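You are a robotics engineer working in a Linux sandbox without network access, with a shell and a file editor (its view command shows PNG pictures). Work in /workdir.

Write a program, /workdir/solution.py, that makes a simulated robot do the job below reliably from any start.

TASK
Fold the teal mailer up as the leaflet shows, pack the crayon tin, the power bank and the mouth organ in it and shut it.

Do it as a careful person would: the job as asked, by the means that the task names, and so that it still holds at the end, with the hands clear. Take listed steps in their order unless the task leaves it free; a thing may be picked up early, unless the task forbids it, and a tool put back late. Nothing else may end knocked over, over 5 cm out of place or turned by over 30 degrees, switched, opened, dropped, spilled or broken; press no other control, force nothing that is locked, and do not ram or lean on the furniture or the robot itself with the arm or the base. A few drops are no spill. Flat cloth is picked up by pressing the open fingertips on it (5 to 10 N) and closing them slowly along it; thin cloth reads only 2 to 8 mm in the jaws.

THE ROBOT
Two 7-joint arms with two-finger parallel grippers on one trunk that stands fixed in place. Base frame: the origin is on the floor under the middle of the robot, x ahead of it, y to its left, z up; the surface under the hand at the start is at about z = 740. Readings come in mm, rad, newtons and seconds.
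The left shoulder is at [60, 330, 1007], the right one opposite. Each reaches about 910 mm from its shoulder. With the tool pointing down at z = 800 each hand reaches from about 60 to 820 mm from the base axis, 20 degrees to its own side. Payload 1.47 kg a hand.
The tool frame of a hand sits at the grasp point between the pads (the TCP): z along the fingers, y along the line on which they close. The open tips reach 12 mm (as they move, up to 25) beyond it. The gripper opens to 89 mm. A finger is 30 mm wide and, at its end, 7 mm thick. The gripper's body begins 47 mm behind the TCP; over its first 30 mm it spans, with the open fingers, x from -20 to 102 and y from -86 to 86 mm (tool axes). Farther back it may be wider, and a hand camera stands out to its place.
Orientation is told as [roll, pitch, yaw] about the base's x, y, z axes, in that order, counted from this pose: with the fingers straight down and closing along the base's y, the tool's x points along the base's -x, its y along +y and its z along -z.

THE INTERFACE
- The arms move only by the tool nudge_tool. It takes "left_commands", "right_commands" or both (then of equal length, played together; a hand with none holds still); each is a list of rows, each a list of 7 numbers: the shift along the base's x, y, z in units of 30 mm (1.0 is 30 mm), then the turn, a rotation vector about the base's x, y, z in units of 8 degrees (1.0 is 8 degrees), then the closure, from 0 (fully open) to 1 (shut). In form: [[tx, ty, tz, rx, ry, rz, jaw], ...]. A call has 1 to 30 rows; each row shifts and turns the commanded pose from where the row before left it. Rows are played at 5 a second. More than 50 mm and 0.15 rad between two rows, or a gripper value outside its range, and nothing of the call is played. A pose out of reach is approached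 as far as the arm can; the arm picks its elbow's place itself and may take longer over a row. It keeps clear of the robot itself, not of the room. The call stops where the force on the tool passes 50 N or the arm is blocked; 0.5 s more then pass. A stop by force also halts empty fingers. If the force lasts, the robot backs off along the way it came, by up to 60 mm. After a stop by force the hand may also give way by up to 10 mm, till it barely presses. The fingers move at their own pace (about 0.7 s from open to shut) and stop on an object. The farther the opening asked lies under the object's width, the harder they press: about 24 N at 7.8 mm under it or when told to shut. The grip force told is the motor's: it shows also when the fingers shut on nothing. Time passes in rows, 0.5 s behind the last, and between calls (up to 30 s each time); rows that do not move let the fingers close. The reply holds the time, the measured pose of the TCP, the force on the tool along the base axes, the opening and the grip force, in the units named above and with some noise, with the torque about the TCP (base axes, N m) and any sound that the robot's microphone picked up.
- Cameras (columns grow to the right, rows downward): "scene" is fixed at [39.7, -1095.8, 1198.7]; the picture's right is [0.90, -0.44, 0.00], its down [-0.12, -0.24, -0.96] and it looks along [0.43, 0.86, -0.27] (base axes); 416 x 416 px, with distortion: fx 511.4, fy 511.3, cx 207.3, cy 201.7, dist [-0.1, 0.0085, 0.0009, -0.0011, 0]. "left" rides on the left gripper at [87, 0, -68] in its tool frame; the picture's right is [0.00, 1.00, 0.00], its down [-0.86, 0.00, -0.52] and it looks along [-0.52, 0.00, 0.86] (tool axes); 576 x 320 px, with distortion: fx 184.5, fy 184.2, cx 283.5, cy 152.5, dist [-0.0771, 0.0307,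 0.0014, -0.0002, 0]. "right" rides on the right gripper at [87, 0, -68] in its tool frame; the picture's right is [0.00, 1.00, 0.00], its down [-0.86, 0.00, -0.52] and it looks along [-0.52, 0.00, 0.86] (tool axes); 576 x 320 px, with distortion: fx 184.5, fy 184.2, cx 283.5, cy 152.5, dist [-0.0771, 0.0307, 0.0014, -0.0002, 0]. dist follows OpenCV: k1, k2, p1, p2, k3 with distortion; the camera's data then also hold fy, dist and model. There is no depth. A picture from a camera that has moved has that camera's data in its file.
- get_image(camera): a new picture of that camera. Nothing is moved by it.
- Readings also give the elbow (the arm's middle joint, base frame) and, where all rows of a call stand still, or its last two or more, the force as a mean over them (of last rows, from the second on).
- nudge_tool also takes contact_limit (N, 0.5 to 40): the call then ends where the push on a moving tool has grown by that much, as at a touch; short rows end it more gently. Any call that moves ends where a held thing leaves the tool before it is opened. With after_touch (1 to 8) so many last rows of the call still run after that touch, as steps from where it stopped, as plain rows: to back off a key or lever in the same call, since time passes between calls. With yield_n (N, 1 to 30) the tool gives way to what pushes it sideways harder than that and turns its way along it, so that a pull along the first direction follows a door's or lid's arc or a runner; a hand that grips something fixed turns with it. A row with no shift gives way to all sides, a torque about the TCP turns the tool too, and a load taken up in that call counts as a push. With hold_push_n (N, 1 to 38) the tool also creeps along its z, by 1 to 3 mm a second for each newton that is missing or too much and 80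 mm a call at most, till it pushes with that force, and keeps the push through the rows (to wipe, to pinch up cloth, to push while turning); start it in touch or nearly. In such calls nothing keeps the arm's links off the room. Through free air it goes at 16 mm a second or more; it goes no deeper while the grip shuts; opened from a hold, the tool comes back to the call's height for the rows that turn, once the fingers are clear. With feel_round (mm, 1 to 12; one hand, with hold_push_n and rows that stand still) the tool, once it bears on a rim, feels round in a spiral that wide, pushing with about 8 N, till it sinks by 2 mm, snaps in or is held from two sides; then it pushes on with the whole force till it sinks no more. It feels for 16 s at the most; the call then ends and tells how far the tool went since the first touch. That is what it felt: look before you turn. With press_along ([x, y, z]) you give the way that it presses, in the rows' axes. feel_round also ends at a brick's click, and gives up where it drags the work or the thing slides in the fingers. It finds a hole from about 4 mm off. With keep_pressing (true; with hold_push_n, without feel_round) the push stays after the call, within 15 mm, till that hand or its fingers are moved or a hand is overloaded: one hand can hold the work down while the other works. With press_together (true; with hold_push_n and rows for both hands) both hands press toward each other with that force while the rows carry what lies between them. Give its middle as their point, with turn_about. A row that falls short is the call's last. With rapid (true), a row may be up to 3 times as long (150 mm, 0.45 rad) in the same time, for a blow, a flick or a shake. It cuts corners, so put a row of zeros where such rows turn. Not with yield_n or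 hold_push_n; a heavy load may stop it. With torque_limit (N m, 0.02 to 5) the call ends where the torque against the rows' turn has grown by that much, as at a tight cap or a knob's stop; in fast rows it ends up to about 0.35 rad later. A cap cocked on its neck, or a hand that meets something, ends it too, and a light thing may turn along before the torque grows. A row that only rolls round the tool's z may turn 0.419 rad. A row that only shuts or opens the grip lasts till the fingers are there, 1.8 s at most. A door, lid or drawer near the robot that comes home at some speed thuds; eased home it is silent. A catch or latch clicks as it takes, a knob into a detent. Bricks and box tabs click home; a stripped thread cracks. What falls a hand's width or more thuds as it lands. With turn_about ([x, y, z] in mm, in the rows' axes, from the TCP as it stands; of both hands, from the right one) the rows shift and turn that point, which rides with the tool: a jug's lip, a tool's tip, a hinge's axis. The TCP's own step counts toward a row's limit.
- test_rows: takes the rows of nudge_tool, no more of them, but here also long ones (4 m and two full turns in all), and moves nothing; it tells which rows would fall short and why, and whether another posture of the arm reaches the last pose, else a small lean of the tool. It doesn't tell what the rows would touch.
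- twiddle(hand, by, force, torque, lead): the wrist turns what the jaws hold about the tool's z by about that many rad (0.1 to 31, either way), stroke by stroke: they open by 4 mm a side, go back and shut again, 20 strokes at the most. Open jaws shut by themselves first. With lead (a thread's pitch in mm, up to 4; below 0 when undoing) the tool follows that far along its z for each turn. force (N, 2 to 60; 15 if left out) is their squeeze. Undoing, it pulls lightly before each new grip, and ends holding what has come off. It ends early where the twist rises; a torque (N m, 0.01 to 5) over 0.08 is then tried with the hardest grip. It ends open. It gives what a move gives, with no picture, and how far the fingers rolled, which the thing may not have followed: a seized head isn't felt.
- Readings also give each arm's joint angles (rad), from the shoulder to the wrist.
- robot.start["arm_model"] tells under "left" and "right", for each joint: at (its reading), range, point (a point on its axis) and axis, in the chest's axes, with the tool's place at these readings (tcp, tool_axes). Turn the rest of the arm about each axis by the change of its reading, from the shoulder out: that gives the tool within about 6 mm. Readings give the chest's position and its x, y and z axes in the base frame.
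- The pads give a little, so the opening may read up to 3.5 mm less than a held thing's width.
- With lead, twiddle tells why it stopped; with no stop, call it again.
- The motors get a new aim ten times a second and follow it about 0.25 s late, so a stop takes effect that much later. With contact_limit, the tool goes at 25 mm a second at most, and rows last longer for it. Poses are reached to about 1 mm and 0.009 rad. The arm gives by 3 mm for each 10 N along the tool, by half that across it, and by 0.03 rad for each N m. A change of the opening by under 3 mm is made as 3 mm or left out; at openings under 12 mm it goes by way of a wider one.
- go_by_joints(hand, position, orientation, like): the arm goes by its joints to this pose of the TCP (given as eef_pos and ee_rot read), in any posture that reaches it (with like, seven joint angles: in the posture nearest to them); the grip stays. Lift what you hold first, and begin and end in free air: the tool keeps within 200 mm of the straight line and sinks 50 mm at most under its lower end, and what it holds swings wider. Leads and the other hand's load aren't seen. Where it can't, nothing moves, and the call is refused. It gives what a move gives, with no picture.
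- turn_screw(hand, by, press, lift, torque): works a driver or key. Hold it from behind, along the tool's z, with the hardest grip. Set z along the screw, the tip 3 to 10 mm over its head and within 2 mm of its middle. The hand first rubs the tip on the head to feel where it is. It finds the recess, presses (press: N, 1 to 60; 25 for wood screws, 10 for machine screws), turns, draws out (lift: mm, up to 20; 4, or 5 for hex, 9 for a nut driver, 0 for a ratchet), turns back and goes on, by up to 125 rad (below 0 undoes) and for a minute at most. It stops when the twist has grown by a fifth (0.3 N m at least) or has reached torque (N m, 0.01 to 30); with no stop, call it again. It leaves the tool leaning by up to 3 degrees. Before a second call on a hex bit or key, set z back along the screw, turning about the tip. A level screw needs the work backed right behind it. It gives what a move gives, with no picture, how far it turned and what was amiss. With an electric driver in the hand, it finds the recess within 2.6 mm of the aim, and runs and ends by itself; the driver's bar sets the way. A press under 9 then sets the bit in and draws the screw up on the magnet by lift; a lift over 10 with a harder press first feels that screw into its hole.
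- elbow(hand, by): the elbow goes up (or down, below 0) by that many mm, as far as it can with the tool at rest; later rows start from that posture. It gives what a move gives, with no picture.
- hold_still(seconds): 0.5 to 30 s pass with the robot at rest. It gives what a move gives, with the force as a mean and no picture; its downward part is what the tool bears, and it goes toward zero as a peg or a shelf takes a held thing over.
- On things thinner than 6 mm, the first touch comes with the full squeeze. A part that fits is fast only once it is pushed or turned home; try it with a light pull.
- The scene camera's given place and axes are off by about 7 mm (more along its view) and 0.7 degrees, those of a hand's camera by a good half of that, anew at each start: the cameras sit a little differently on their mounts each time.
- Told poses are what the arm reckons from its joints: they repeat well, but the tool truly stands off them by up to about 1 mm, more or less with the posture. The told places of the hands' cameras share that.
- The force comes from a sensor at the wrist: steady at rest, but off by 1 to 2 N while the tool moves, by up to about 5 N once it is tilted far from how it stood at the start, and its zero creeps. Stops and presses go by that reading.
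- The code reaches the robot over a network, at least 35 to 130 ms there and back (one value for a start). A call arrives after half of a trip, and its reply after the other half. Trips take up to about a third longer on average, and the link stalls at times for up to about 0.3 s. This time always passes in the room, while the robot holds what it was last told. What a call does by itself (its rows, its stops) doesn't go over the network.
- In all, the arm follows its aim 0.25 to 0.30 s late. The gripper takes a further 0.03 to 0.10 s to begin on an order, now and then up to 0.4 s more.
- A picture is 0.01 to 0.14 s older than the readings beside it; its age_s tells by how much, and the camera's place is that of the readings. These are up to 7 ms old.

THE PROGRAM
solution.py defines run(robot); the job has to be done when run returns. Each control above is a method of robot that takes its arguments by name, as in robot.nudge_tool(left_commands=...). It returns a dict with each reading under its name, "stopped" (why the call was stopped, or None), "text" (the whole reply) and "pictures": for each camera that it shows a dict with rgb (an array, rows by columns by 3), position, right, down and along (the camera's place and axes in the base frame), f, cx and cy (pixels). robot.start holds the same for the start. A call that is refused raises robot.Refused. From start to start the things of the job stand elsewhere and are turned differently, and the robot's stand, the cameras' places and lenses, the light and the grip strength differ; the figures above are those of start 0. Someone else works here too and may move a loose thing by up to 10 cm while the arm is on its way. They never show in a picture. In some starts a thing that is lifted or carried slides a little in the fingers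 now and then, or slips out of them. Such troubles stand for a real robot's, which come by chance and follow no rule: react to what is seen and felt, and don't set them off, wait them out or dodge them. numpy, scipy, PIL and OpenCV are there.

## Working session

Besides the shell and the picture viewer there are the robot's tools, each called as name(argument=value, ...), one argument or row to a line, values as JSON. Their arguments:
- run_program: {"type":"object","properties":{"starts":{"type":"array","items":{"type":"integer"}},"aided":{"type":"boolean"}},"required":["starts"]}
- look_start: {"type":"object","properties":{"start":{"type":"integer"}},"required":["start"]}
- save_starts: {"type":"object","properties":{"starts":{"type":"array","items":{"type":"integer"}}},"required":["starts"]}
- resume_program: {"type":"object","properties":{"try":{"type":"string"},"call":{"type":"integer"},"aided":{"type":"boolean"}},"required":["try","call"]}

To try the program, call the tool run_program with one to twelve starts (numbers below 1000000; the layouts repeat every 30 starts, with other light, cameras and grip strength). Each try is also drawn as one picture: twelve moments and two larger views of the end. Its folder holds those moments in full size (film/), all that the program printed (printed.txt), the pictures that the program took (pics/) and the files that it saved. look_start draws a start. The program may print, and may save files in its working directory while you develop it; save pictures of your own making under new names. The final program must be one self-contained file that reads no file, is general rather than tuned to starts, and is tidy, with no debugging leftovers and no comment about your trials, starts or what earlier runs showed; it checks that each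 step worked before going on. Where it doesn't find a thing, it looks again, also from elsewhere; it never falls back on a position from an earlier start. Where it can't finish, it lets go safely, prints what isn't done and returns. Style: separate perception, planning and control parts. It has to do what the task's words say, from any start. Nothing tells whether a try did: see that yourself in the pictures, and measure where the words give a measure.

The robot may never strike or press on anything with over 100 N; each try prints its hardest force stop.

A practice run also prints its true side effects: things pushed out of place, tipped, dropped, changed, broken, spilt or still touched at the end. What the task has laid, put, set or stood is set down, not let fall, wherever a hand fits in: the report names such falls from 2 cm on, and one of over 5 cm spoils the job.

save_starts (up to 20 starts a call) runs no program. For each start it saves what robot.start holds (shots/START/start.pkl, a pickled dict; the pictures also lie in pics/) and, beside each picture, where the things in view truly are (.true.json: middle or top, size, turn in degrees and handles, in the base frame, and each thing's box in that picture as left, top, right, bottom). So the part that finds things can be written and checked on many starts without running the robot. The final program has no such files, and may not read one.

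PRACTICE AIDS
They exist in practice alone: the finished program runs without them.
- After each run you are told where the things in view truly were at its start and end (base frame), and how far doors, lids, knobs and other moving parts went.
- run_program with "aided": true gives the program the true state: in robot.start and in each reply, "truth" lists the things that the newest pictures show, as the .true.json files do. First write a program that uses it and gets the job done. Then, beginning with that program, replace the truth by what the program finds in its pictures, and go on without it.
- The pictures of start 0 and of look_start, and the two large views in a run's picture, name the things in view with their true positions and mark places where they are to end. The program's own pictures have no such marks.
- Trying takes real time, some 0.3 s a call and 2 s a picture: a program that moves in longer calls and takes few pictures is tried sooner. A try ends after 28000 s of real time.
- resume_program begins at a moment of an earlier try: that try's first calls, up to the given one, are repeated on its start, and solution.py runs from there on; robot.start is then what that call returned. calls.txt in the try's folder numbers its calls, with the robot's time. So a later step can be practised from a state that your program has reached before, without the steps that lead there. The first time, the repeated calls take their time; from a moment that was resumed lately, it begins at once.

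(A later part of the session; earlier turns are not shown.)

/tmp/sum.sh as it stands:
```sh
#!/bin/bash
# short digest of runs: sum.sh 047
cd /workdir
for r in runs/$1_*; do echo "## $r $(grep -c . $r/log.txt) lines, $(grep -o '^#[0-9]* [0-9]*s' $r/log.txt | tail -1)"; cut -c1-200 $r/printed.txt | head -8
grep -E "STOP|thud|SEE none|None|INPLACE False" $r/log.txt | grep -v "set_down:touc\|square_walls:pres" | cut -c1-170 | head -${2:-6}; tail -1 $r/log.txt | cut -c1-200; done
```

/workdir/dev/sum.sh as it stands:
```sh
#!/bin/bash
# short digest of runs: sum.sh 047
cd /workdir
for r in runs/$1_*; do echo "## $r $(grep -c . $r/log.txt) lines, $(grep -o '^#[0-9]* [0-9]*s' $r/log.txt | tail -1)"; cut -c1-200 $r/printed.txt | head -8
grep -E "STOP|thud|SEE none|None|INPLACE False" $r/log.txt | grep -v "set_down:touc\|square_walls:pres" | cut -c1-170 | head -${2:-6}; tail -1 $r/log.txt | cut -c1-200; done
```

run_program(
  starts=[49,50,51,53,55,56,57,58,78,2],
  aided=true,
)

```text
start 49: the program ran to its end; ended at 850 s after 380 calls; force stops 0; side effects: none; picture: runs/048_start49/film.png
truly, at the start (base frame, mm): teal mailer middle [430.0, -1.0, 741.0], turned -116.0 degrees; crayon tin middle [458.0, -287.0, 748.0], turned 120.0 degrees; teal mailer inside top [434.0, -3.0, 743.0], turned -116.0 degrees; power bank middle [343.0, -317.0, 748.0], turned 124.0 degrees; mouth organ middle [457.0, 365.0, 749.0], turned -127.0 degrees; teal mailer left front ear middle [403.0, 141.0, 741.0], turned to -0.0 degrees (shut 90.0, open 0.0); teal mailer left wall top middle [502.0, 144.0, 741.0], turned to 0.0 degrees (shut 90.0, open 0.0); teal mailer left outer wall middle [486.0, 112.0, 741.0], turned to -0.0 degrees (shut 90.0, open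 0.0); teal mailer left inner wall middle [518.0, 175.0, 741.0], turned to 0.0 degrees (shut 90.0, open 0.0); teal mailer front wall middle [351.0, 38.0, 741.0], turned to 0.0 degrees (shut 90.0, open 0.0); teal mailer left back ear middle [560.0, 63.0, 741.0], turned to 0.0 degrees (shut 90.0, open 0.0); teal mailer right inner wall middle [343.0, -178.0, 741.0], turned to 0.0 degrees (shut 90.0, open 0.0); teal mailer right wall top middle [358.0, -146.0, 741.0], turned to 0.0 degrees (shut 90.0, open 0.0); teal mailer right back ear middle [458.0, -143.0, 741.0], turned to 0.0 degrees (shut 90.0, open 0.0); teal mailer right outer wall middle [374.0, -114.0, 741.0], turned to -0.0 degrees (shut 90.0, open 0.0); teal mailer right lid wing middle [541.0, -175.0, 741.0], turned to 0.0 degrees (shut 90.0, open 0.0)
truly, at the end (base frame, mm): teal mailer left wall top middle [484.0, 75.0, 806.0], turned to 93.0 degrees (shut 90.0, open 0.0); teal mailer right wall top middle [478.0, -105.0, 806.0], turned to 92.8 degrees (shut 90.0, open 0.0); teal mailer left lid wing middle [484.0, 64.0, 780.0], turned to 97.3 degrees (shut 90.0, open 0.0); teal mailer right lid wing middle [480.0, -95.0, 780.0], turned to 94.6 degrees (shut 90.0, open 0.0); teal mailer left outer wall middle [484.0, 78.0, 774.0], turned to 89.6 degrees (shut 90.0, open 0.0); teal mailer left inner wall middle [484.0, 71.0, 774.0], turned to 86.4 degrees (shut 90.0, open 0.0); teal mailer right outer wall middle [478.0, -109.0, 774.0], turned to 89.6 degrees (shut 90.0, open 0.0); teal mailer right inner wall middle [478.0, -101.0, 774.0], turned to 86.5 degrees (shut 90.0, open 0.0); teal mailer lid middle [481.0, -15.0, 804.0], turned to 91.2 degrees (shut 90.0, open 0.0); teal mailer back wall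 middle [537.0, -17.0, 774.0], turned to 91.2 degrees (shut 90.0, open 0.0); teal mailer front wall middle [424.0, -13.0, 774.0], turned to 89.2 degrees (shut 90.0, open 0.0); leaflet middle [919.0, 78.0, 873.0], turned -89.0 degrees
truly, parts that move: teal mailer left front ear turns from 90 (shut) to 0 (open) degrees: -0 at the start, -44.6 to 149.2 on the way, 89.5 at the end; teal mailer left wall top turns from 90 (shut) to 0 (open) degrees: 0 at the start, 0 to 99 on the way, 93 at the end; teal mailer left outer wall turns from 90 (shut) to 0 (open) degrees: -0 at the start, -0 to 90.4 on the way, 89.6 at the end; teal mailer left inner wall turns from 90 (shut) to 0 (open) degrees: 0 at the start, 0 to 110.6 on the way, 86.4 at the end; teal mailer front wall turns from 90 (shut) to 0 (open) degrees: 0 at the start, -6.1 to 151 on the way, 89.2 at the end; teal mailer left back ear turns from 90 (shut) to 0 (open) degrees: 0 at the start, -73.8 to 152.3 on the way, 89.5 at the end; teal mailer right inner wall turns from 90 (shut) to 0 (open) degrees: 0 at the start, 0 to 107.3 on the way, 86.5 at the end; teal mailer right wall top turns from 90 (shut) to 0 (open) degrees: 0 at the start, 0 to 99.3 on the way, 92.8 at the end

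start 50: the program ran to its end; ended at 993 s after 452 calls; force stops 0; side effects: none; picture: runs/048_start50/film.png
truly, at the start (base frame, mm): teal mailer middle [533.0, 94.0, 741.0], turned -82.0 degrees; crayon tin middle [688.0, -192.0, 748.0], turned 161.0 degrees; teal mailer inside top [537.0, 94.0, 743.0], turned -82.0 degrees; power bank middle [609.0, -330.0, 748.0], turned 28.0 degrees; mouth organ middle [494.0, 421.0, 749.0], turned -55.0 degrees; teal mailer left wall top middle [509.0, 254.0, 741.0], turned to 0.0 degrees (shut 90.0, open 0.0); teal mailer left outer wall middle [515.0, 218.0, 741.0], turned to -0.0 degrees (shut 90.0, open 0.0); teal mailer left front ear middle [430.0, 195.0, 741.0], turned to -0.0 degrees (shut 90.0, open 0.0); teal mailer left inner wall middle [504.0, 289.0, 741.0], turned to 0.0 degrees (shut 90.0, open 0.0); teal mailer left back ear middle [603.0, 220.0, 741.0], turned to 0.0 degrees (shut 90.0, open 0.0); teal mailer front wall middle [445.0, 81.0, 741.0], turned to -0.0 degrees (shut 90.0, open 0.0); teal mailer right front ear middle [463.0, -33.0, 741.0], turned to -0.0 degrees (shut 90.0, open 0.0); teal mailer right inner wall middle [562.0, -101.0, 741.0], turned to 0.0 degrees (shut 90.0, open 0.0); teal mailer right wall top middle [557.0, -66.0, 741.0], turned to 0.0 degrees (shut 90.0, open 0.0); teal mailer back wall middle [621.0, 107.0, 741.0], turned to -0.0 degrees (shut 90.0, open 0.0); teal mailer right outer wall middle [552.0, -31.0, 741.0], turned to -0.0 degrees (shut 90.0, open 0.0)
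truly, at the end (base frame, mm): teal mailer left wall top middle [507.0, 85.0, 806.0], turned to 93.0 degrees (shut 90.0, open 0.0); teal mailer right wall top middle [506.0, -96.0, 806.0], turned to 92.8 degrees (shut 90.0, open 0.0); teal mailer left lid wing middle [508.0, 75.0, 780.0], turned to 94.3 degrees (shut 90.0, open 0.0); teal mailer right lid wing middle [507.0, -85.0, 780.0], turned to 95.4 degrees (shut 90.0, open 0.0); teal mailer left outer wall middle [507.0, 88.0, 774.0], turned to 89.6 degrees (shut 90.0, open 0.0); teal mailer right outer wall middle [506.0, -99.0, 774.0], turned to 89.6 degrees (shut 90.0, open 0.0); teal mailer left inner wall middle [507.0, 81.0, 774.0], turned to 86.4 degrees (shut 90.0, open 0.0); teal mailer right inner wall middle [506.0, -92.0, 774.0], turned to 86.5 degrees (shut 90.0, open 0.0); teal mailer lid middle [507.0, -5.0, 804.0], turned to 91.2 degrees (shut 90.0, open 0.0); teal mailer back wall middle [562.0, -6.0, 774.0], turned to 91.1 degrees (shut 90.0, open 0.0); teal mailer front wall middle [449.0, -5.0, 774.0], turned to 89.2 degrees (shut 90.0, open 0.0)
truly, parts that move: teal mailer left wall top turns from 90 (shut) to 0 (open) degrees: 0 at the start, 0 to 99.1 on the way, 93 at the end; teal mailer left outer wall turns from 90 (shut) to 0 (open) degrees: -0 at the start, -0 to 90.4 on the way, 89.6 at the end; teal mailer left front ear turns from 90 (shut) to 0 (open) degrees: -0 at the start, -46.6 to 151.4 on the way, 89.5 at the end; teal mailer left inner wall turns from 90 (shut) to 0 (open) degrees: 0 at the start, 0 to 110.5 on the way, 86.4 at the end; teal mailer left back ear turns from 90 (shut) to 0 (open) degrees: 0 at the start, -73.2 to 152.3 on the way, 89.5 at the end;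 teal mailer front wall turns from 90 (shut) to 0 (open) degrees: -0 at the start, -6.9 to 151.5 on the way, 89.2 at the end; teal mailer right front ear turns from 90 (shut) to 0 (open) degrees: -0 at the start, -46.6 to 152.1 on the way, 89.5 at the end; teal mailer right inner wall turns from 90 (shut) to 0 (open) degrees: 0 at the start, 0 to 110.7 on the way, 86.5 at the end
While trying to lay the blank out at the table's edge: the power bank is not in the fingers
While trying to lay the blank out at the table's edge: stopped in row 5 (right hand): the held thing left the tool; the commanded pose is now the measured one
While trying to pack the crayon tin: stopped in row 8 (right hand): the held thing left the tool; the commanded pose is now the measured one

start 51: the program ran to its end; ended at 965 s after 434 calls; force stops 0; side effects: none; picture: runs/048_start51/film.png
truly, at the start (base frame, mm): teal mailer middle [590.0, 89.0, 741.0], turned 135.0 degrees; crayon tin middle [707.0, -203.0, 748.0], turned -62.0 degrees; teal mailer inside top [587.0, 86.0, 743.0], turned 135.0 degrees; power bank middle [566.0, -420.0, 748.0], turned 113.0 degrees; mouth organ middle [654.0, 371.0, 749.0], turned 129.0 degrees; teal mailer tuck flap middle [406.0, -96.0, 741.0], turned to -0.0 degrees (shut 90.0, open 0.0); teal mailer left lid wing middle [540.0, -111.0, 741.0], turned to 0.0 degrees (shut 90.0, open 0.0); teal mailer lid middle [465.0, -36.0, 741.0], turned to -0.0 degrees (shut 90.0, open 0.0); teal mailer right back ear middle [446.0, 108.0, 741.0], turned to 0.0 degrees (shut 90.0, open 0.0); teal mailer right lid wing middle [390.0, 38.0, 741.0], turned to 0.0 degrees (shut 90.0, open 0.0); teal mailer right inner wall middle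 [450.0, 228.0, 741.0], turned to 0.0 degrees (shut 90.0, open 0.0); teal mailer back wall middle [527.0, 25.0, 741.0], turned to -0.0 degrees (shut 90.0, open 0.0); teal mailer left back ear middle [609.0, -55.0, 741.0], turned to 0.0 degrees (shut 90.0, open 0.0); teal mailer right wall top middle [475.0, 203.0, 741.0], turned to 0.0 degrees (shut 90.0, open 0.0); teal mailer right outer wall middle [500.0, 177.0, 741.0], turned to -0.0 degrees (shut 90.0, open 0.0); teal mailer right front ear middle [570.0, 232.0, 741.0], turned to -0.0 degrees (shut 90.0, open 0.0)
truly, at the end (base frame, mm): teal mailer left wall top middle [482.0, 95.0, 806.0], turned to 93.0 degrees (shut 90.0, open 0.0); teal mailer right wall top middle [482.0, -85.0, 806.0], turned to 92.8 degrees (shut 90.0, open 0.0); teal mailer left lid wing middle [483.0, 85.0, 780.0], turned to 95.1 degrees (shut 90.0, open 0.0); teal mailer right lid wing middle [484.0, -75.0, 780.0], turned to 94.7 degrees (shut 90.0, open 0.0); teal mailer left outer wall middle [482.0, 98.0, 774.0], turned to 89.6 degrees (shut 90.0, open 0.0); teal mailer right outer wall middle [482.0, -89.0, 774.0], turned to 89.6 degrees (shut 90.0, open 0.0); teal mailer left inner wall middle [482.0, 91.0, 774.0], turned to 86.3 degrees (shut 90.0, open 0.0); teal mailer right inner wall middle [482.0, -82.0, 774.0], turned to 86.5 degrees (shut 90.0, open 0.0); teal mailer lid middle [482.0, 5.0, 804.0], turned to 91.3 degrees (shut 90.0, open 0.0); teal mailer back wall middle [538.0, 5.0, 774.0], turned to 91.1 degrees (shut 90.0, open 0.0); teal mailer front wall middle [425.0, 4.0, 774.0], turned to 89.3 degrees (shut 90.0, open 0.0); leaflet middle [920.0, -112.0, 873.0], turned -105.0 degrees
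truly, parts that move: teal mailer tuck flap turns from 90 (shut) to 0 (open) degrees: -0 at the start, -0 to 142.1 on the way, 88.4 at the end; teal mailer left lid wing turns from 90 (shut) to 0 (open) degrees: 0 at the start, 0 to 159 on the way, 95.1 at the end; teal mailer lid turns from 90 (shut) to 0 (open) degrees: -0 at the start, -77.1 to 91.3 on the way, 91.3 at the end; teal mailer right back ear turns from 90 (shut) to 0 (open) degrees: 0 at the start, -72.4 to 152.5 on the way, 89.5 at the end; teal mailer right lid wing turns from 90 (shut) to 0 (open) degrees: 0 at the start, -24.8 to 158.4 on the way, 94.7 at the end; teal mailer right inner wall turns from 90 (shut) to 0 (open) degrees: 0 at the start, 0 to 110.4 on the way, 86.5 at the end; teal mailer back wall turns from 90 (shut) to 0 (open) degrees: -0 at the start, -1.9 to 159.2 on the way, 91.1 at the end; teal mailer left back ear turns from 90 (shut) to 0 (open) degrees: 0 at the start, -72.4 to 151.5 on the way, 89.5 at the end

start 53: the program ran to its end; ended at 997 s after 432 calls; force stops 0; side effects: none; picture: runs/048_start53/film.png
truly, at the start (base frame, mm): teal mailer middle [498.0, -10.0, 741.0], turned -4.0 degrees; crayon tin middle [390.0, -357.0, 748.0], turned 164.0 degrees; teal mailer inside top [498.0, -6.0, 743.0], turned -4.0 degrees; power bank middle [739.0, -293.0, 748.0], turned 126.0 degrees; mouth organ middle [436.0, 319.0, 749.0], turned 158.0 degrees; teal mailer left lid wing middle [405.0, 174.0, 741.0], turned to 0.0 degrees (shut 90.0, open 0.0); teal mailer left back ear middle [390.0, 86.0, 741.0], turned to 0.0 degrees (shut 90.0, open 0.0); teal mailer lid middle [511.0, 166.0, 741.0], turned to -0.0 degrees (shut 90.0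, open 0.0); teal mailer back wall middle [505.0, 79.0, 741.0], turned to -0.0 degrees (shut 90.0, open 0.0); teal mailer front wall middle [491.0, -98.0, 741.0], turned to 0.0 degrees (shut 90.0, open 0.0); teal mailer right front ear middle [606.0, -106.0, 741.0], turned to -0.0 degrees (shut 90.0, open 0.0); teal mailer tuck flap middle [517.0, 250.0, 741.0], turned to -0.0 degrees (shut 90.0, open 0.0); teal mailer left outer wall middle [372.0, 0.0, 741.0], turned to -0.0 degrees (shut 90.0, open 0.0); teal mailer left wall top middle [337.0, 2.0, 741.0], turned to -0.0 degrees (shut 90.0, open 0.0); teal mailer right lid wing middle [617.0, 159.0, 741.0], turned to 0.0 degrees (shut 90.0, open 0.0); teal mailer right back ear middle [619.0, 69.0, 741.0], turned to 0.0 degrees (shut 90.0, open 0.0)
truly, at the end (base frame, mm): teal mailer right wall top middle [482.0, -69.0, 807.0], turned to 86.3 degrees (shut 90.0, open 0.0); teal mailer left wall top middle [480.0, 111.0, 806.0], turned to 93.0 degrees (shut 90.0, open 0.0); teal mailer right lid wing middle [483.0, -59.0, 780.0], turned to 94.3 degrees (shut 90.0, open 0.0); teal mailer left lid wing middle [481.0, 101.0, 780.0], turned to 94.1 degrees (shut 90.0, open 0.0); teal mailer right outer wall middle [482.0, -72.0, 774.0], turned to 89.6 degrees (shut 90.0, open 0.0); teal mailer left outer wall middle [480.0, 115.0, 774.0], turned to 89.6 degrees (shut 90.0, open 0.0); teal mailer right inner wall middle [482.0, -65.0, 775.0], turned to 93.0 degrees (shut 90.0, open 0.0); teal mailer left inner wall middle [480.0, 108.0, 774.0], turned to 86.3 degrees (shut 90.0, open 0.0); teal mailer lid middle [481.0, 21.0, 804.0], turned to 91.1 degrees (shut 90.0, open 0.0); teal mailer back wall middle [537.0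, 22.0, 774.0], turned to 91.2 degrees (shut 90.0, open 0.0); teal mailer front wall middle [424.0, 21.0, 774.0], turned to 89.2 degrees (shut 90.0, open 0.0); leaflet middle [898.0, 45.0, 873.0], turned -88.0 degrees
truly, parts that move: teal mailer left lid wing turns from 90 (shut) to 0 (open) degrees: 0 at the start, -0.6 to 157.3 on the way, 94.1 at the end; teal mailer left back ear turns from 90 (shut) to 0 (open) degrees: 0 at the start, -27.9 to 150.6 on the way, 89.5 at the end; teal mailer lid turns from 90 (shut) to 0 (open) degrees: -0 at the start, -63.9 to 91.3 on the way, 91.1 at the end; teal mailer back wall turns from 90 (shut) to 0 (open) degrees: -0 at the start, -2.3 to 147 on the way, 91.2 at the end; teal mailer front wall turns from 90 (shut) to 0 (open) degrees: 0 at the start, -10.2 to 152.1 on the way, 89.2 at the end; teal mailer right front ear turns from 90 (shut) to 0 (open) degrees: -0 at the start, -48.7 to 150.5 on the way, 89.5 at the end; teal mailer tuck flap turns from 90 (shut) to 0 (open) degrees: -0 at the start, -0 to 141.8 on the way, 88.5 at the end; teal mailer left outer wall turns from 90 (shut) to 0 (open) degrees: -0 at the start, -0.2 to 90.4 on the way, 89.6 at the end

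start 55: the program ran to its end; ended at 918 s after 399 calls; force stops 0; side effects: none; picture: runs/048_start55/film.png
truly, at the start (base frame, mm): teal mailer middle [516.0, -37.0, 741.0], turned -97.0 degrees; crayon tin middle [599.0, -361.0, 748.0], turned 49.0 degrees; teal mailer inside top [519.0, -38.0, 743.0], turned -97.0 degrees; power bank middle [464.0, -464.0, 748.0], turned -175.0 degrees; mouth organ middle [406.0, 204.0, 749.0], turned 115.0 degrees; teal mailer left front ear middle [443.0, 88.0, 741.0], turned to -0.0 degrees (shut 90.0, open 0.0); teal mailer front wall middle [427.0, -26.0, 741.0], turned to 0.0 degrees (shut 90.0, open 0.0); teal mailer left outer wall middle [531.0, 88.0, 741.0], turned to -0.0 degrees (shut 90.0, open 0.0); teal mailer left wall top middle [536.0, 124.0, 741.0], turned to 0.0 degrees (shut 90.0, open 0.0); teal mailer left inner wall middle [540.0, 159.0, 741.0], turned to 0.0 degrees (shut 90.0, open 0.0); teal mailer left back ear middle [617.0, 66.0, 741.0], turned to 0.0 degrees (shut 90.0, open 0.0); teal mailer back wall middle [604.0, -48.0, 741.0], turned to -0.0 degrees (shut 90.0, open 0.0); teal mailer right front ear middle [414.0, -140.0, 741.0], turned to -0.0 degrees (shut 90.0, open 0.0); teal mailer right outer wall middle [500.0, -162.0, 741.0], turned to -0.0 degrees (shut 90.0, open 0.0); teal mailer right inner wall middle [491.0, -233.0, 741.0], turned to 0.0 degrees (shut 90.0, open 0.0); teal mailer right back ear middle [588.0, -162.0, 741.0], turned to 0.0 degrees (shut 90.0, open 0.0)
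truly, at the end (base frame, mm): teal mailer left wall top middle [483.0, 81.0, 806.0], turned to 93.0 degrees (shut 90.0, open 0.0); teal mailer right wall top middle [475.0, -99.0, 806.0], turned to 92.8 degrees (shut 90.0, open 0.0); teal mailer left lid wing middle [483.0, 71.0, 780.0], turned to 94.5 degrees (shut 90.0, open 0.0); teal mailer right lid wing middle [477.0, -90.0, 780.0], turned to 93.1 degrees (shut 90.0, open 0.0); teal mailer left outer wall middle [483.0, 84.0, 774.0], turned to 89.6 degrees (shut 90.0, open 0.0); teal mailer left inner wall middle [483.0, 77.0, 774.0], turned to 86.4 degrees (shut 90.0, open 0.0); teal mailer right outer wall middle [475.0, -103.0, 774.0], turned to 89.6 degrees (shut 90.0, open 0.0); teal mailer right inner wall middle [476.0, -95.0, 774.0], turned to 86.5 degrees (shut 90.0, open 0.0); teal mailer lid middle [479.0, -9.0, 804.0], turned to 91.0 degrees (shut 90.0, open 0.0); teal mailer back wall middle [535.0, -11.0, 774.0], turned to 91.2 degrees (shut 90.0, open 0.0); teal mailer front wall middle [422.0, -7.0, 774.0], turned to 89.2 degrees (shut 90.0, open 0.0); leaflet middle [951.0, -32.0, 873.0], turned -91.0 degrees
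truly, parts that move: teal mailer left front ear turns from 90 (shut) to 0 (open) degrees: -0 at the start, -38.2 to 150.4 on the way, 89.5 at the end; teal mailer front wall turns from 90 (shut) to 0 (open) degrees: 0 at the start, -6.2 to 149.4 on the way, 89.2 at the end; teal mailer left outer wall turns from 90 (shut) to 0 (open) degrees: -0 at the start, -0 to 90.4 on the way, 89.6 at the end; teal mailer left wall top turns from 90 (shut) to 0 (open) degrees: 0 at the start, 0 to 99.2 on the way, 93 at the end; teal mailer left inner wall turns from 90 (shut) to 0 (open) degrees: 0 at the start, 0 to 110.2 on the way, 86.4 at the end; teal mailer left back ear turns from 90 (shut) to 0 (open) degrees: 0 at the start, -66.5 to 152.1 on the way, 89.5 at the end; teal mailer back wall turns from 90 (shut) to 0 (open) degrees: -0 at the start, -1.3 to 157.4 on the way, 91.2 at the end; teal mailer right front ear turns from 90 (shut) to 0 (open) degrees: -0 at the start, -38.2 to 151 on the way, 89.5 at the end
While trying to pack the crayon tin: the crayon tin is not in the fingers

start 56: the program ran to its end; ended at 836 s after 377 calls; force stops 0; side effects: none; picture: runs/048_start56/film.png
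truly, at the start (base frame, mm): teal mailer middle [556.0, -14.0, 741.0], turned -101.0 degrees; crayon tin middle [425.0, -314.0, 748.0], turned -145.0 degrees; teal mailer inside top [560.0, -14.0, 743.0], turned -101.0 degrees; power bank middle [687.0, -254.0, 748.0], turned -42.0 degrees; mouth organ middle [708.0, 304.0, 749.0], turned 52.0 degrees; teal mailer left front ear middle [491.0, 116.0, 742.0], turned to -0.0 degrees (shut 90.0, open 0.0); teal mailer left inner wall middle [593.0, 180.0, 741.0], turned to 0.0 degrees (shut 90.0, open 0.0); teal mailer left wall top middle [586.0, 145.0, 741.0], turned to 0.0 degrees (shut 90.0, open 0.0); teal mailer left outer wall middle [579.0, 110.0, 741.0], turned to -0.0 degrees (shut 90.0, open 0.0); teal mailer front wall middle [468.0, 3.0, 742.0], turned to 0.0 degrees (shut 90.0, open 0.0); teal mailer left back ear middle [663.0, 83.0, 742.0], turned to 0.0 degrees (shut 90.0, open 0.0); teal mailer right front ear middle [448.0, -110.0, 741.0], turned to -0.0 degrees (shut 90.0, open 0.0); teal mailer right inner wall middle [519.0, -207.0, 741.0], turned to 0.0 degrees (shut 90.0, open 0.0); teal mailer right wall top middle [525.0, -173.0, 741.0], turned to 0.0 degrees (shut 90.0, open 0.0); teal mailer right outer wall middle [532.0, -137.0, 741.0], turned to -0.0 degrees (shut 90.0, open 0.0); teal mailer back wall middle [643.0, -30.0, 742.0], turned to 0.0 degrees (shut 90.0, open 0.0)
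truly, at the end (base frame, mm): teal mailer left wall top middle [482.0, 96.0, 806.0], turned to 93.0 degrees (shut 90.0, open 0.0); teal mailer right wall top middle [481.0, -85.0, 806.0], turned to 93.0 degrees (shut 90.0, open 0.0); teal mailer left lid wing middle [483.0, 85.0, 780.0], turned to 95.0 degrees (shut 90.0, open 0.0); teal mailer right lid wing middle [482.0, -75.0, 780.0], turned to 94.4 degrees (shut 90.0, open 0.0); teal mailer left outer wall middle [482.0, 99.0, 774.0], turned to 89.6 degrees (shut 90.0, open 0.0); teal mailer right outer wall middle [481.0, -88.0, 774.0], turned to 89.6 degrees (shut 90.0, open 0.0); teal mailer left inner wall middle [482.0, 92.0, 774.0], turned to 86.3 degrees (shut 90.0, open 0.0); teal mailer right inner wall middle [481.0, -81.0, 774.0], turned to 86.4 degrees (shut 90.0, open 0.0); teal mailer lid middle [482.0, 6.0, 804.0], turned to 91.0 degrees (shut 90.0, open 0.0); teal mailer back wall middle [538.0, 5.0, 774.0], turned to 91.2 degrees (shut 90.0, open 0.0); teal mailer front wall middle [425.0, 6.0, 774.0], turned to 89.2 degrees (shut 90.0, open 0.0); leaflet middle [924.0, 157.0, 873.0], turned -82.0 degrees
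truly, parts that move: teal mailer left front ear turns from 90 (shut) to 0 (open) degrees: -0 at the start, -43 to 149.2 on the way, 89.5 at the end; teal mailer left inner wall turns from 90 (shut) to 0 (open) degrees: 0 at the start, 0 to 110.7 on the way, 86.3 at the end; teal mailer left wall top turns from 90 (shut) to 0 (open) degrees: 0 at the start, 0 to 98.8 on the way, 93 at the end; teal mailer left outer wall turns from 90 (shut) to 0 (open) degrees: -0 at the start, -0 to 90.4 on the way, 89.6 at the end; teal mailer front wall turns from 90 (shut) to 0 (open) degrees: 0 at the start, -6.8 to 150.6 on the way, 89.2 at the end; teal mailer left back ear turns from 90 (shut) to 0 (open) degrees: 0 at the start, -70.6 to 151.8 on the way, 89.5 at the end; teal mailer right front ear turns from 90 (shut) to 0 (open) degrees: -0 at the start, -43 to 152 on the way, 89.5 at the end; teal mailer right inner wall turns from 90 (shut) to 0 (open) degrees: 0 at the start, 0 to 107.3 on the way, 86.4 at the end

start 57: the program ran to its end; ended at 1005 s after 446 calls; force stops 0; side effects: none; picture: runs/048_start57/film.png
truly, at the start (base frame, mm): teal mailer middle [585.0, 169.0, 741.0], turned 110.0 degrees; crayon tin middle [468.0, -192.0, 748.0], turned 111.0 degrees; teal mailer inside top [581.0, 167.0, 743.0], turned 110.0 degrees; power bank middle [678.0, -239.0, 748.0], turned -152.0 degrees; mouth organ middle [517.0, 419.0, 749.0], turned 17.0 degrees; teal mailer right lid wing middle [383.0, 207.0, 741.0], turned to 0.0 degrees (shut 90.0, open 0.0); teal mailer right back ear middle [463.0, 246.0, 741.0], turned to 0.0 degrees (shut 90.0, open 0.0); teal mailer left lid wing middle [456.0, 8.0, 741.0], turned to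 0.0 degrees (shut 90.0, open 0.0); teal mailer lid middle [420.0, 108.0, 741.0], turned to -0.0 degrees (shut 90.0, open 0.0); teal mailer right outer wall middle [542.0, 287.0, 741.0], turned to -0.0 degrees (shut 90.0, open 0.0); teal mailer right wall top middle [529.0, 321.0, 741.0], turned to 0.0 degrees (shut 90.0, open 0.0); teal mailer back wall middle [502.0, 138.0, 741.0], turned to -0.0 degrees (shut 90.0, open 0.0); teal mailer right inner wall middle [517.0, 354.0, 741.0], turned to 0.0 degrees (shut 90.0, open 0.0); teal mailer tuck flap middle [341.0, 79.0, 741.0], turned to -0.0 degrees (shut 90.0, open 0.0); teal mailer left back ear middle [543.0, 30.0, 741.0], turned to 0.0 degrees (shut 90.0, open 0.0); teal mailer right front ear middle [628.0, 307.0, 741.0], turned to -0.0 degrees (shut 90.0, open 0.0)
truly, at the end (base frame, mm): teal mailer left wall top middle [481.0, 91.0, 806.0], turned to 93.0 degrees (shut 90.0, open 0.0); teal mailer right wall top middle [478.0, -89.0, 806.0], turned to 93.1 degrees (shut 90.0, open 0.0); teal mailer left lid wing middle [482.0, 81.0, 780.0], turned to 95.2 degrees (shut 90.0, open 0.0); teal mailer right lid wing middle [480.0, -79.0, 780.0], turned to 94.5 degrees (shut 90.0, open 0.0); teal mailer left outer wall middle [481.0, 95.0, 774.0], turned to 89.6 degrees (shut 90.0, open 0.0); teal mailer right outer wall middle [478.0, -92.0, 774.0], turned to 89.6 degrees (shut 90.0, open 0.0); teal mailer left inner wall middle [481.0, 87.0, 774.0], turned to 86.4 degrees (shut 90.0, open 0.0); teal mailer right inner wall middle [479.0, -85.0, 774.0], turned to 86.3 degrees (shut 90.0, open 0.0); teal mailer lid middle [480.0, 1.0, 804.0], turned to 91.0 degrees (shut 90.0, open 0.0); teal mailer back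 wall middle [536.0, 0.0, 774.0], turned to 91.2 degrees (shut 90.0, open 0.0); teal mailer front wall middle [423.0, 2.0, 774.0], turned to 89.2 degrees (shut 90.0, open 0.0)
truly, parts that move: teal mailer right lid wing turns from 90 (shut) to 0 (open) degrees: 0 at the start, -23.4 to 158 on the way, 94.5 at the end; teal mailer right back ear turns from 90 (shut) to 0 (open) degrees: 0 at the start, -72.1 to 151.8 on the way, 89.5 at the end; teal mailer left lid wing turns from 90 (shut) to 0 (open) degrees: 0 at the start, -0.1 to 161.5 on the way, 95.2 at the end; teal mailer lid turns from 90 (shut) to 0 (open) degrees: -0 at the start, -77.2 to 91.3 on the way, 91 at the end; teal mailer right outer wall turns from 90 (shut) to 0 (open) degrees: -0 at the start, -0 to 90.4 on the way, 89.6 at the end; teal mailer right wall top turns from 90 (shut) to 0 (open) degrees: 0 at the start, 0 to 94.5 on the way, 93.1 at the end; teal mailer back wall turns from 90 (shut) to 0 (open) degrees: -0 at the start, -1.1 to 159.1 on the way, 91.2 at the end; teal mailer right inner wall turns from 90 (shut) to 0 (open) degrees: 0 at the start, 0 to 110.3 on the way, 86.3 at the end
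While trying to lay the blank out at the table's edge: the crayon tin is not in the fingers

start 58: the program ran to its end; ended at 903 s after 400 calls; force stops 0; side effects: none; picture: runs/048_start58/film.png
truly, at the start (base frame, mm): teal mailer middle [555.0, -18.0, 741.0], turned -107.0 degrees; crayon tin middle [496.0, -401.0, 748.0], turned -107.0 degrees; teal mailer inside top [559.0, -19.0, 743.0], turned -107.0 degrees; power bank middle [715.0, -314.0, 748.0], turned -71.0 degrees; mouth organ middle [483.0, 302.0, 749.0], turned 119.0 degrees; teal mailer right inner wall middle [497.0, -206.0, 741.0], turned to 0.0 degrees (shut 90.0, open 0.0); teal mailer left front ear middle [505.0, 118.0, 741.0], turned to -0.0 degrees (shut 90.0, open 0.0); teal mailer right wall top middle [508.0, -173.0, 741.0], turned to 0.0 degrees (shut 90.0, open 0.0); teal mailer right outer wall middle [518.0, -139.0, 741.0], turned to -0.0 degrees (shut 90.0, open 0.0); teal mailer right front ear middle [438.0, -102.0, 741.0], turned to -0.0 degrees (shut 90.0, open 0.0); teal mailer front wall middle [470.0, 8.0, 741.0], turned to 0.0 degrees (shut 90.0, open 0.0); teal mailer left outer wall middle [592.0, 102.0, 741.0], turned to -0.0 degrees (shut 90.0, open 0.0); teal mailer left wall top middle [603.0, 137.0, 741.0], turned to 0.0 degrees (shut 90.0, open 0.0); teal mailer left inner wall middle [613.0, 170.0, 741.0], turned to 0.0 degrees (shut 90.0, open 0.0); teal mailer right back ear middle [605.0, -154.0, 741.0], turned to 0.0 degrees (shut 90.0, open 0.0); teal mailer left back ear middle [673.0, 66.0, 741.0], turned to 0.0 degrees (shut 90.0, open 0.0)
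truly, at the end (base frame, mm): teal mailer left wall top middle [481.0, 91.0, 806.0], turned to 92.9 degrees (shut 90.0, open 0.0); teal mailer right wall top middle [477.0, -89.0, 806.0], turned to 93.1 degrees (shut 90.0, open 0.0); teal mailer left lid wing middle [482.0, 81.0, 780.0], turned to 95.8 degrees (shut 90.0, open 0.0); teal mailer right lid wing middle [479.0, -80.0, 780.0], turned to 92.5 degrees (shut 90.0, open 0.0); teal mailer left outer wall middle [481.0, 95.0, 774.0], turned to 89.6 degrees (shut 90.0, open 0.0); teal mailer right outer wall middle [477.0, -92.0, 774.0], turned to 89.6 degrees (shut 90.0, open 0.0); teal mailer left inner wall middle [481.0, 88.0, 774.0], turned to 86.4 degrees (shut 90.0, open 0.0); teal mailer right inner wall middle [477.0, -85.0, 774.0], turned to 86.3 degrees (shut 90.0, open 0.0); teal mailer lid middle [479.0, 1.0, 804.0], turned to 91.2 degrees (shut 90.0, open 0.0); teal mailer back wall middle [535.0, 0.0, 774.0], turned to 91.1 degrees (shut 90.0, open 0.0); teal mailer front wall middle [422.0, 2.0, 774.0], turned to 89.3 degrees (shut 90.0, open 0.0)
truly, parts that move: teal mailer right inner wall turns from 90 (shut) to 0 (open) degrees: 0 at the start, 0 to 108.2 on the way, 86.3 at the end; teal mailer left front ear turns from 90 (shut) to 0 (open) degrees: -0 at the start, -44.8 to 150.7 on the way, 89.5 at the end; teal mailer right wall top turns from 90 (shut) to 0 (open) degrees: 0 at the start, 0 to 97.1 on the way, 93.1 at the end; teal mailer right outer wall turns from 90 (shut) to 0 (open) degrees: -0 at the start, -0 to 90.4 on the way, 89.6 at the end; teal mailer right front ear turns from 90 (shut) to 0 (open) degrees: -0 at the start, -44.8 to 152.4 on the way, 89.5 at the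 end; teal mailer front wall turns from 90 (shut) to 0 (open) degrees: 0 at the start, -6.3 to 151 on the way, 89.3 at the end; teal mailer left outer wall turns from 90 (shut) to 0 (open) degrees: -0 at the start, -0 to 90.4 on the way, 89.6 at the end; teal mailer left wall top turns from 90 (shut) to 0 (open) degrees: 0 at the start, 0 to 99.2 on the way, 92.9 at the end

start 78: the program ran to its end; ended at 852 s after 379 calls; force stops 0; side effects: none; picture: runs/048_start78/film.png
truly, at the start (base frame, mm): teal mailer middle [522.0, 54.0, 741.0], turned 51.0 degrees; crayon tin middle [403.0, -375.0, 748.0], turned 23.0 degrees; teal mailer inside top [519.0, 57.0, 743.0], turned 51.0 degrees; power bank middle [726.0, -67.0, 748.0], turned -52.0 degrees; mouth organ middle [488.0, 400.0, 749.0], turned 19.0 degrees; teal mailer lid middle [386.0, 166.0, 741.0], turned to -0.0 degrees (shut 90.0, open 0.0); teal mailer back wall middle [454.0, 111.0, 741.0], turned to -0.0 degrees (shut 90.0, open 0.0); teal mailer right lid wing middle [454.0, 248.0, 741.0], turned to 0.0 degrees (shut 90.0, open 0.0); teal mailer right back ear middle [528.0, 198.0, 741.0], turned to 0.0 degrees (shut 90.0, open 0.0); teal mailer tuck flap middle [322.0, 219.0, 741.0], turned to -0.0 degrees (shut 90.0, open 0.0); teal mailer left lid wing middle [319.0, 84.0, 741.0], turned to 0.0 degrees (shut 90.0, open 0.0); teal mailer left back ear middle [382.0, 21.0, 741.0], turned to 0.0 degrees (shut 90.0, open 0.0); teal mailer left inner wall middle [397.0, -98.0, 741.0], turned to 0.0 degrees (shut 90.0, open 0.0); teal mailer right outer wall middle [603.0, 151.0, 741.0], turned to -0.0 degrees (shut 90.0, open 0.0); teal mailer left wall top middle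 [420.0, -71.0, 741.0], turned to 0.0 degrees (shut 90.0, open 0.0); teal mailer left front ear middle [517.0, -91.0, 741.0], turned to -0.0 degrees (shut 90.0, open 0.0)
truly, at the end (base frame, mm): teal mailer left wall top middle [481.0, 94.0, 806.0], turned to 92.9 degrees (shut 90.0, open 0.0); teal mailer right wall top middle [477.0, -87.0, 806.0], turned to 92.9 degrees (shut 90.0, open 0.0); teal mailer left lid wing middle [482.0, 83.0, 780.0], turned to 95.8 degrees (shut 90.0, open 0.0); teal mailer right lid wing middle [479.0, -76.0, 780.0], turned to 96.9 degrees (shut 90.0, open 0.0); teal mailer left outer wall middle [481.0, 97.0, 774.0], turned to 89.6 degrees (shut 90.0, open 0.0); teal mailer right outer wall middle [477.0, -90.0, 774.0], turned to 89.6 degrees (shut 90.0, open 0.0); teal mailer left inner wall middle [481.0, 90.0, 774.0], turned to 86.4 degrees (shut 90.0, open 0.0); teal mailer right inner wall middle [477.0, -83.0, 774.0], turned to 86.5 degrees (shut 90.0, open 0.0); teal mailer lid middle [479.0, 3.0, 804.0], turned to 91.1 degrees (shut 90.0, open 0.0); teal mailer back wall middle [535.0, 2.0, 774.0], turned to 91.2 degrees (shut 90.0, open 0.0); teal mailer front wall middle [422.0, 5.0, 774.0], turned to 89.2 degrees (shut 90.0, open 0.0); leaflet middle [918.0, -14.0, 873.0], turned -90.0 degrees
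truly, parts that move: teal mailer lid turns from 90 (shut) to 0 (open) degrees: -0 at the start, -77.6 to 91.3 on the way, 91.1 at the end; teal mailer back wall turns from 90 (shut) to 0 (open) degrees: -0 at the start, -1.2 to 159.5 on the way, 91.2 at the end; teal mailer right lid wing turns from 90 (shut) to 0 (open) degrees: 0 at the start, -24 to 162 on the way, 96.9 at the end; teal mailer right back ear turns from 90 (shut) to 0 (open) degrees: 0 at the start, -73.2 to 151.5 on the way, 89.5 at the end; teal mailer tuck flap turns from 90 (shut) to 0 (open) degrees: -0 at the start, -0.1 to 141.3 on the way, 88.5 at the end; teal mailer left lid wing turns from 90 (shut) to 0 (open) degrees: 0 at the start, -0.3 to 160.2 on the way, 95.8 at the end; teal mailer left back ear turns from 90 (shut) to 0 (open) degrees: 0 at the start, -73.2 to 151.4 on the way, 89.5 at the end; teal mailer left inner wall turns from 90 (shut) to 0 (open) degrees: 0 at the start, 0 to 110.8 on the way, 86.4 at the end

start 2: the program ran to its end; ended at 873 s after 389 calls; force stops 0; side effects: none; picture: runs/048_start2/film.png
truly, at the start (base frame, mm): teal mailer middle [640.0, -35.0, 741.0], turned 111.0 degrees; crayon tin middle [538.0, -392.0, 748.0], turned 100.0 degrees; teal mailer inside top [636.0, -36.0, 743.0], turned 111.0 degrees; power bank middle [680.0, -411.0, 748.0], turned 155.0 degrees; mouth organ middle [484.0, 223.0, 749.0], turned -56.0 degrees; teal mailer right back ear middle [516.0, 40.0, 741.0], turned to 0.0 degrees (shut 90.0, open 0.0); teal mailer right wall top middle [580.0, 116.0, 741.0], turned to 0.0 degrees (shut 90.0, open 0.0); teal mailer right inner wall middle [568.0, 148.0, 741.0], turned to 0.0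 degrees (shut 90.0, open 0.0); teal mailer right outer wall middle [594.0, 82.0, 741.0], turned to -0.0 degrees (shut 90.0, open 0.0); teal mailer right lid wing middle [436.0, -1.0, 741.0], turned to 0.0 degrees (shut 90.0, open 0.0); teal mailer left lid wing middle [514.0, -198.0, 741.0], turned to 0.0 degrees (shut 90.0, open 0.0); teal mailer tuck flap middle [397.0, -130.0, 741.0], turned to -0.0 degrees (shut 90.0, open 0.0); teal mailer back wall middle [557.0, -68.0, 741.0], turned to -0.0 degrees (shut 90.0, open 0.0); teal mailer lid middle [475.0, -100.0, 741.0], turned to -0.0 degrees (shut 90.0, open 0.0); teal mailer right front ear middle [679.0, 104.0, 741.0], turned to -0.0 degrees (shut 90.0, open 0.0); teal mailer left back ear middle [600.0, -174.0, 741.0], turned to 0.0 degrees (shut 90.0, open 0.0)
truly, at the end (base frame, mm): teal mailer left wall top middle [483.0, 104.0, 806.0], turned to 93.0 degrees (shut 90.0, open 0.0); teal mailer right wall top middle [479.0, -76.0, 806.0], turned to 93.0 degrees (shut 90.0, open 0.0); teal mailer left lid wing middle [484.0, 94.0, 780.0], turned to 93.4 degrees (shut 90.0, open 0.0); teal mailer right lid wing middle [480.0, -66.0, 780.0], turned to 94.3 degrees (shut 90.0, open 0.0); teal mailer left outer wall middle [483.0, 107.0, 774.0], turned to 89.6 degrees (shut 90.0, open 0.0); teal mailer right outer wall middle [479.0, -80.0, 774.0], turned to 89.6 degrees (shut 90.0, open 0.0); teal mailer left inner wall middle [483.0, 100.0, 774.0], turned to 86.3 degrees (shut 90.0, open 0.0); teal mailer right inner wall middle [479.0, -72.0, 774.0], turned to 86.4 degrees (shut 90.0, open 0.0); teal mailer lid middle [481.0, 14.0, 804.0], turned to 91.1 degrees (shut 90.0, open 0.0); teal mailer back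 wall middle [537.0, 13.0, 774.0], turned to 91.2 degrees (shut 90.0, open 0.0); teal mailer front wall middle [424.0, 15.0, 774.0], turned to 89.2 degrees (shut 90.0, open 0.0)
truly, parts that move: teal mailer right back ear turns from 90 (shut) to 0 (open) degrees: 0 at the start, -69.1 to 150.2 on the way, 89.5 at the end; teal mailer right wall top turns from 90 (shut) to 0 (open) degrees: 0 at the start, -0.1 to 99.3 on the way, 93 at the end; teal mailer right inner wall turns from 90 (shut) to 0 (open) degrees: 0 at the start, -0.1 to 109 on the way, 86.4 at the end; teal mailer right outer wall turns from 90 (shut) to 0 (open) degrees: -0 at the start, -0 to 90.4 on the way, 89.6 at the end; teal mailer right lid wing turns from 90 (shut) to 0 (open) degrees: 0 at the start, -24.6 to 157.7 on the way, 94.3 at the end; teal mailer left lid wing turns from 90 (shut) to 0 (open) degrees: 0 at the start, 0 to 156.1 on the way, 93.4 at the end; teal mailer tuck flap turns from 90 (shut) to 0 (open) degrees: -0 at the start, -0.1 to 142.1 on the way, 88.5 at the end; teal mailer back wall turns from 90 (shut) to 0 (open) degrees: -0 at the start, -1.1 to 158.2 on the way, 91.2 at the end
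```

```bash
/tmp/sum.sh 048 4
```

```text
## runs/048_start2 329 lines, #387 873s
INPLACE False 116 146
END bW=90 fW=89 LbE=90 LfE=90 LiW=86 LWg=93 LoW=90 LWt=93 Lid=91 RbE=90 RfE=90 RiW=86 RWg=94 RoW=90 RWt=93 Tk=88
## runs/048_start49 330 lines, #378 850s
END bW=91 fW=89 LbE=90 LfE=90 LiW=86 LWg=97 LoW=90 LWt=93 Lid=91 RbE=90 RfE=90 RiW=86 RWg=95 RoW=90 RWt=93 Tk=88
## runs/048_start50 377 lines, #450 993s
While trying to lay the blank out at the table's edge: the power bank is not in the fingers
While trying to lay the blank out at the table's edge: stopped in row 5 (right hand): the held thing left the tool; the commanded pose is now the measured one
While trying to pack the crayon tin: stopped in row 8 (right hand): the held thing left the tool; the commanded pose is now the measured one
#55 100s clear_space:1301 r(497,-76,27) o37 bank(529,-375,748)y28 t0  STOP stopped in row 5 (right hand): the held thing left the tool; the comma
#56 101s let_go:touc r(498,-76,16) o37  STOP stopped in row 4 (right hand): the force on the tool changed by as muc
#321 689s pack:1330 r(160,4,27) o40 tin(510,-183,748)y-7 t0  STOP stopped in row 8 (right hand): the held thing left the tool; the comma
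#322 691s let_go:touc r(159,3,16) o43  STOP stopped in row 4 (right hand): the force on the tool changed by as muc
END bW=91 fW=89 LbE=90 LfE=90 LiW=86 LWg=94 LoW=90 LWt=93 Lid=91 RbE=90 RfE=90 RiW=86 RWg=95 RoW=90 RWt=93 Tk=88
## runs/048_start51 364 lines, #432 965s
INPLACE False 110 43
INPLACE False 114 146
END bW=91 fW=89 LbE=90 LfE=90 LiW=86 LWg=95 LoW=90 LWt=93 Lid=91 RbE=90 RfE=90 RiW=86 RWg=95 RoW=90 RWt=93 Tk=88
## runs/048_start53 362 lines, #430 997s
INPLACE False 15 8
SEE none
INPLACE False 116 49
END bW=91 fW=89 LbE=90 LfE=90 LiW=86 LWg=94 LoW=90 LWt=93 Lid=91 RbE=90 RfE=90 RiW=93 RWg=94 RoW=90 RWt=86 Tk=88
## runs/048_start55 344 lines, #397 918s
While trying to pack the crayon tin: the crayon tin is not in the fingers
SEE near crayon tin None -0.90 0.09
SEE near crayon tin None -0.90 0.09
INPLACE False 109 150
END bW=91 fW=89 LbE=90 LfE=90 LiW=86 LWg=94 LoW=90 LWt=93 Lid=91 RbE=90 RfE=90 RiW=86 RWg=93 RoW=90 RWt=93 Tk=89
## runs/048_start56 329 lines, #375 836s
END bW=91 fW=89 LbE=90 LfE=90 LiW=86 LWg=95 LoW=90 LWt=93 Lid=91 RbE=90 RfE=90 RiW=86 RWg=94 RoW=90 RWt=93 Tk=89
## runs/048_start57 370 lines, #444 1004s
While trying to lay the blank out at the table's edge: the crayon tin is not in the fingers
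INPLACE False 156 55
END bW=91 fW=89 LbE=90 LfE=90 LiW=86 LWg=95 LoW=90 LWt=93 Lid=91 RbE=90 RfE=90 RiW=86 RWg=94 RoW=90 RWt=93 Tk=89
## runs/048_start58 343 lines, #398 903s
INPLACE False 118 154
END bW=91 fW=89 LbE=90 LfE=90 LiW=86 LWg=96 LoW=90 LWt=93 Lid=91 RbE=90 RfE=90 RiW=86 RWg=92 RoW=90 RWt=93 Tk=88
## runs/048_start78 327 lines, #377 852s
INPLACE False 108 163
END bW=91 fW=89 LbE=90 LfE=90 LiW=86 LWg=96 LoW=90 LWt=93 Lid=91 RbE=90 RfE=90 RiW=86 RWg=97 RoW=90 RWt=93 Tk=88
```

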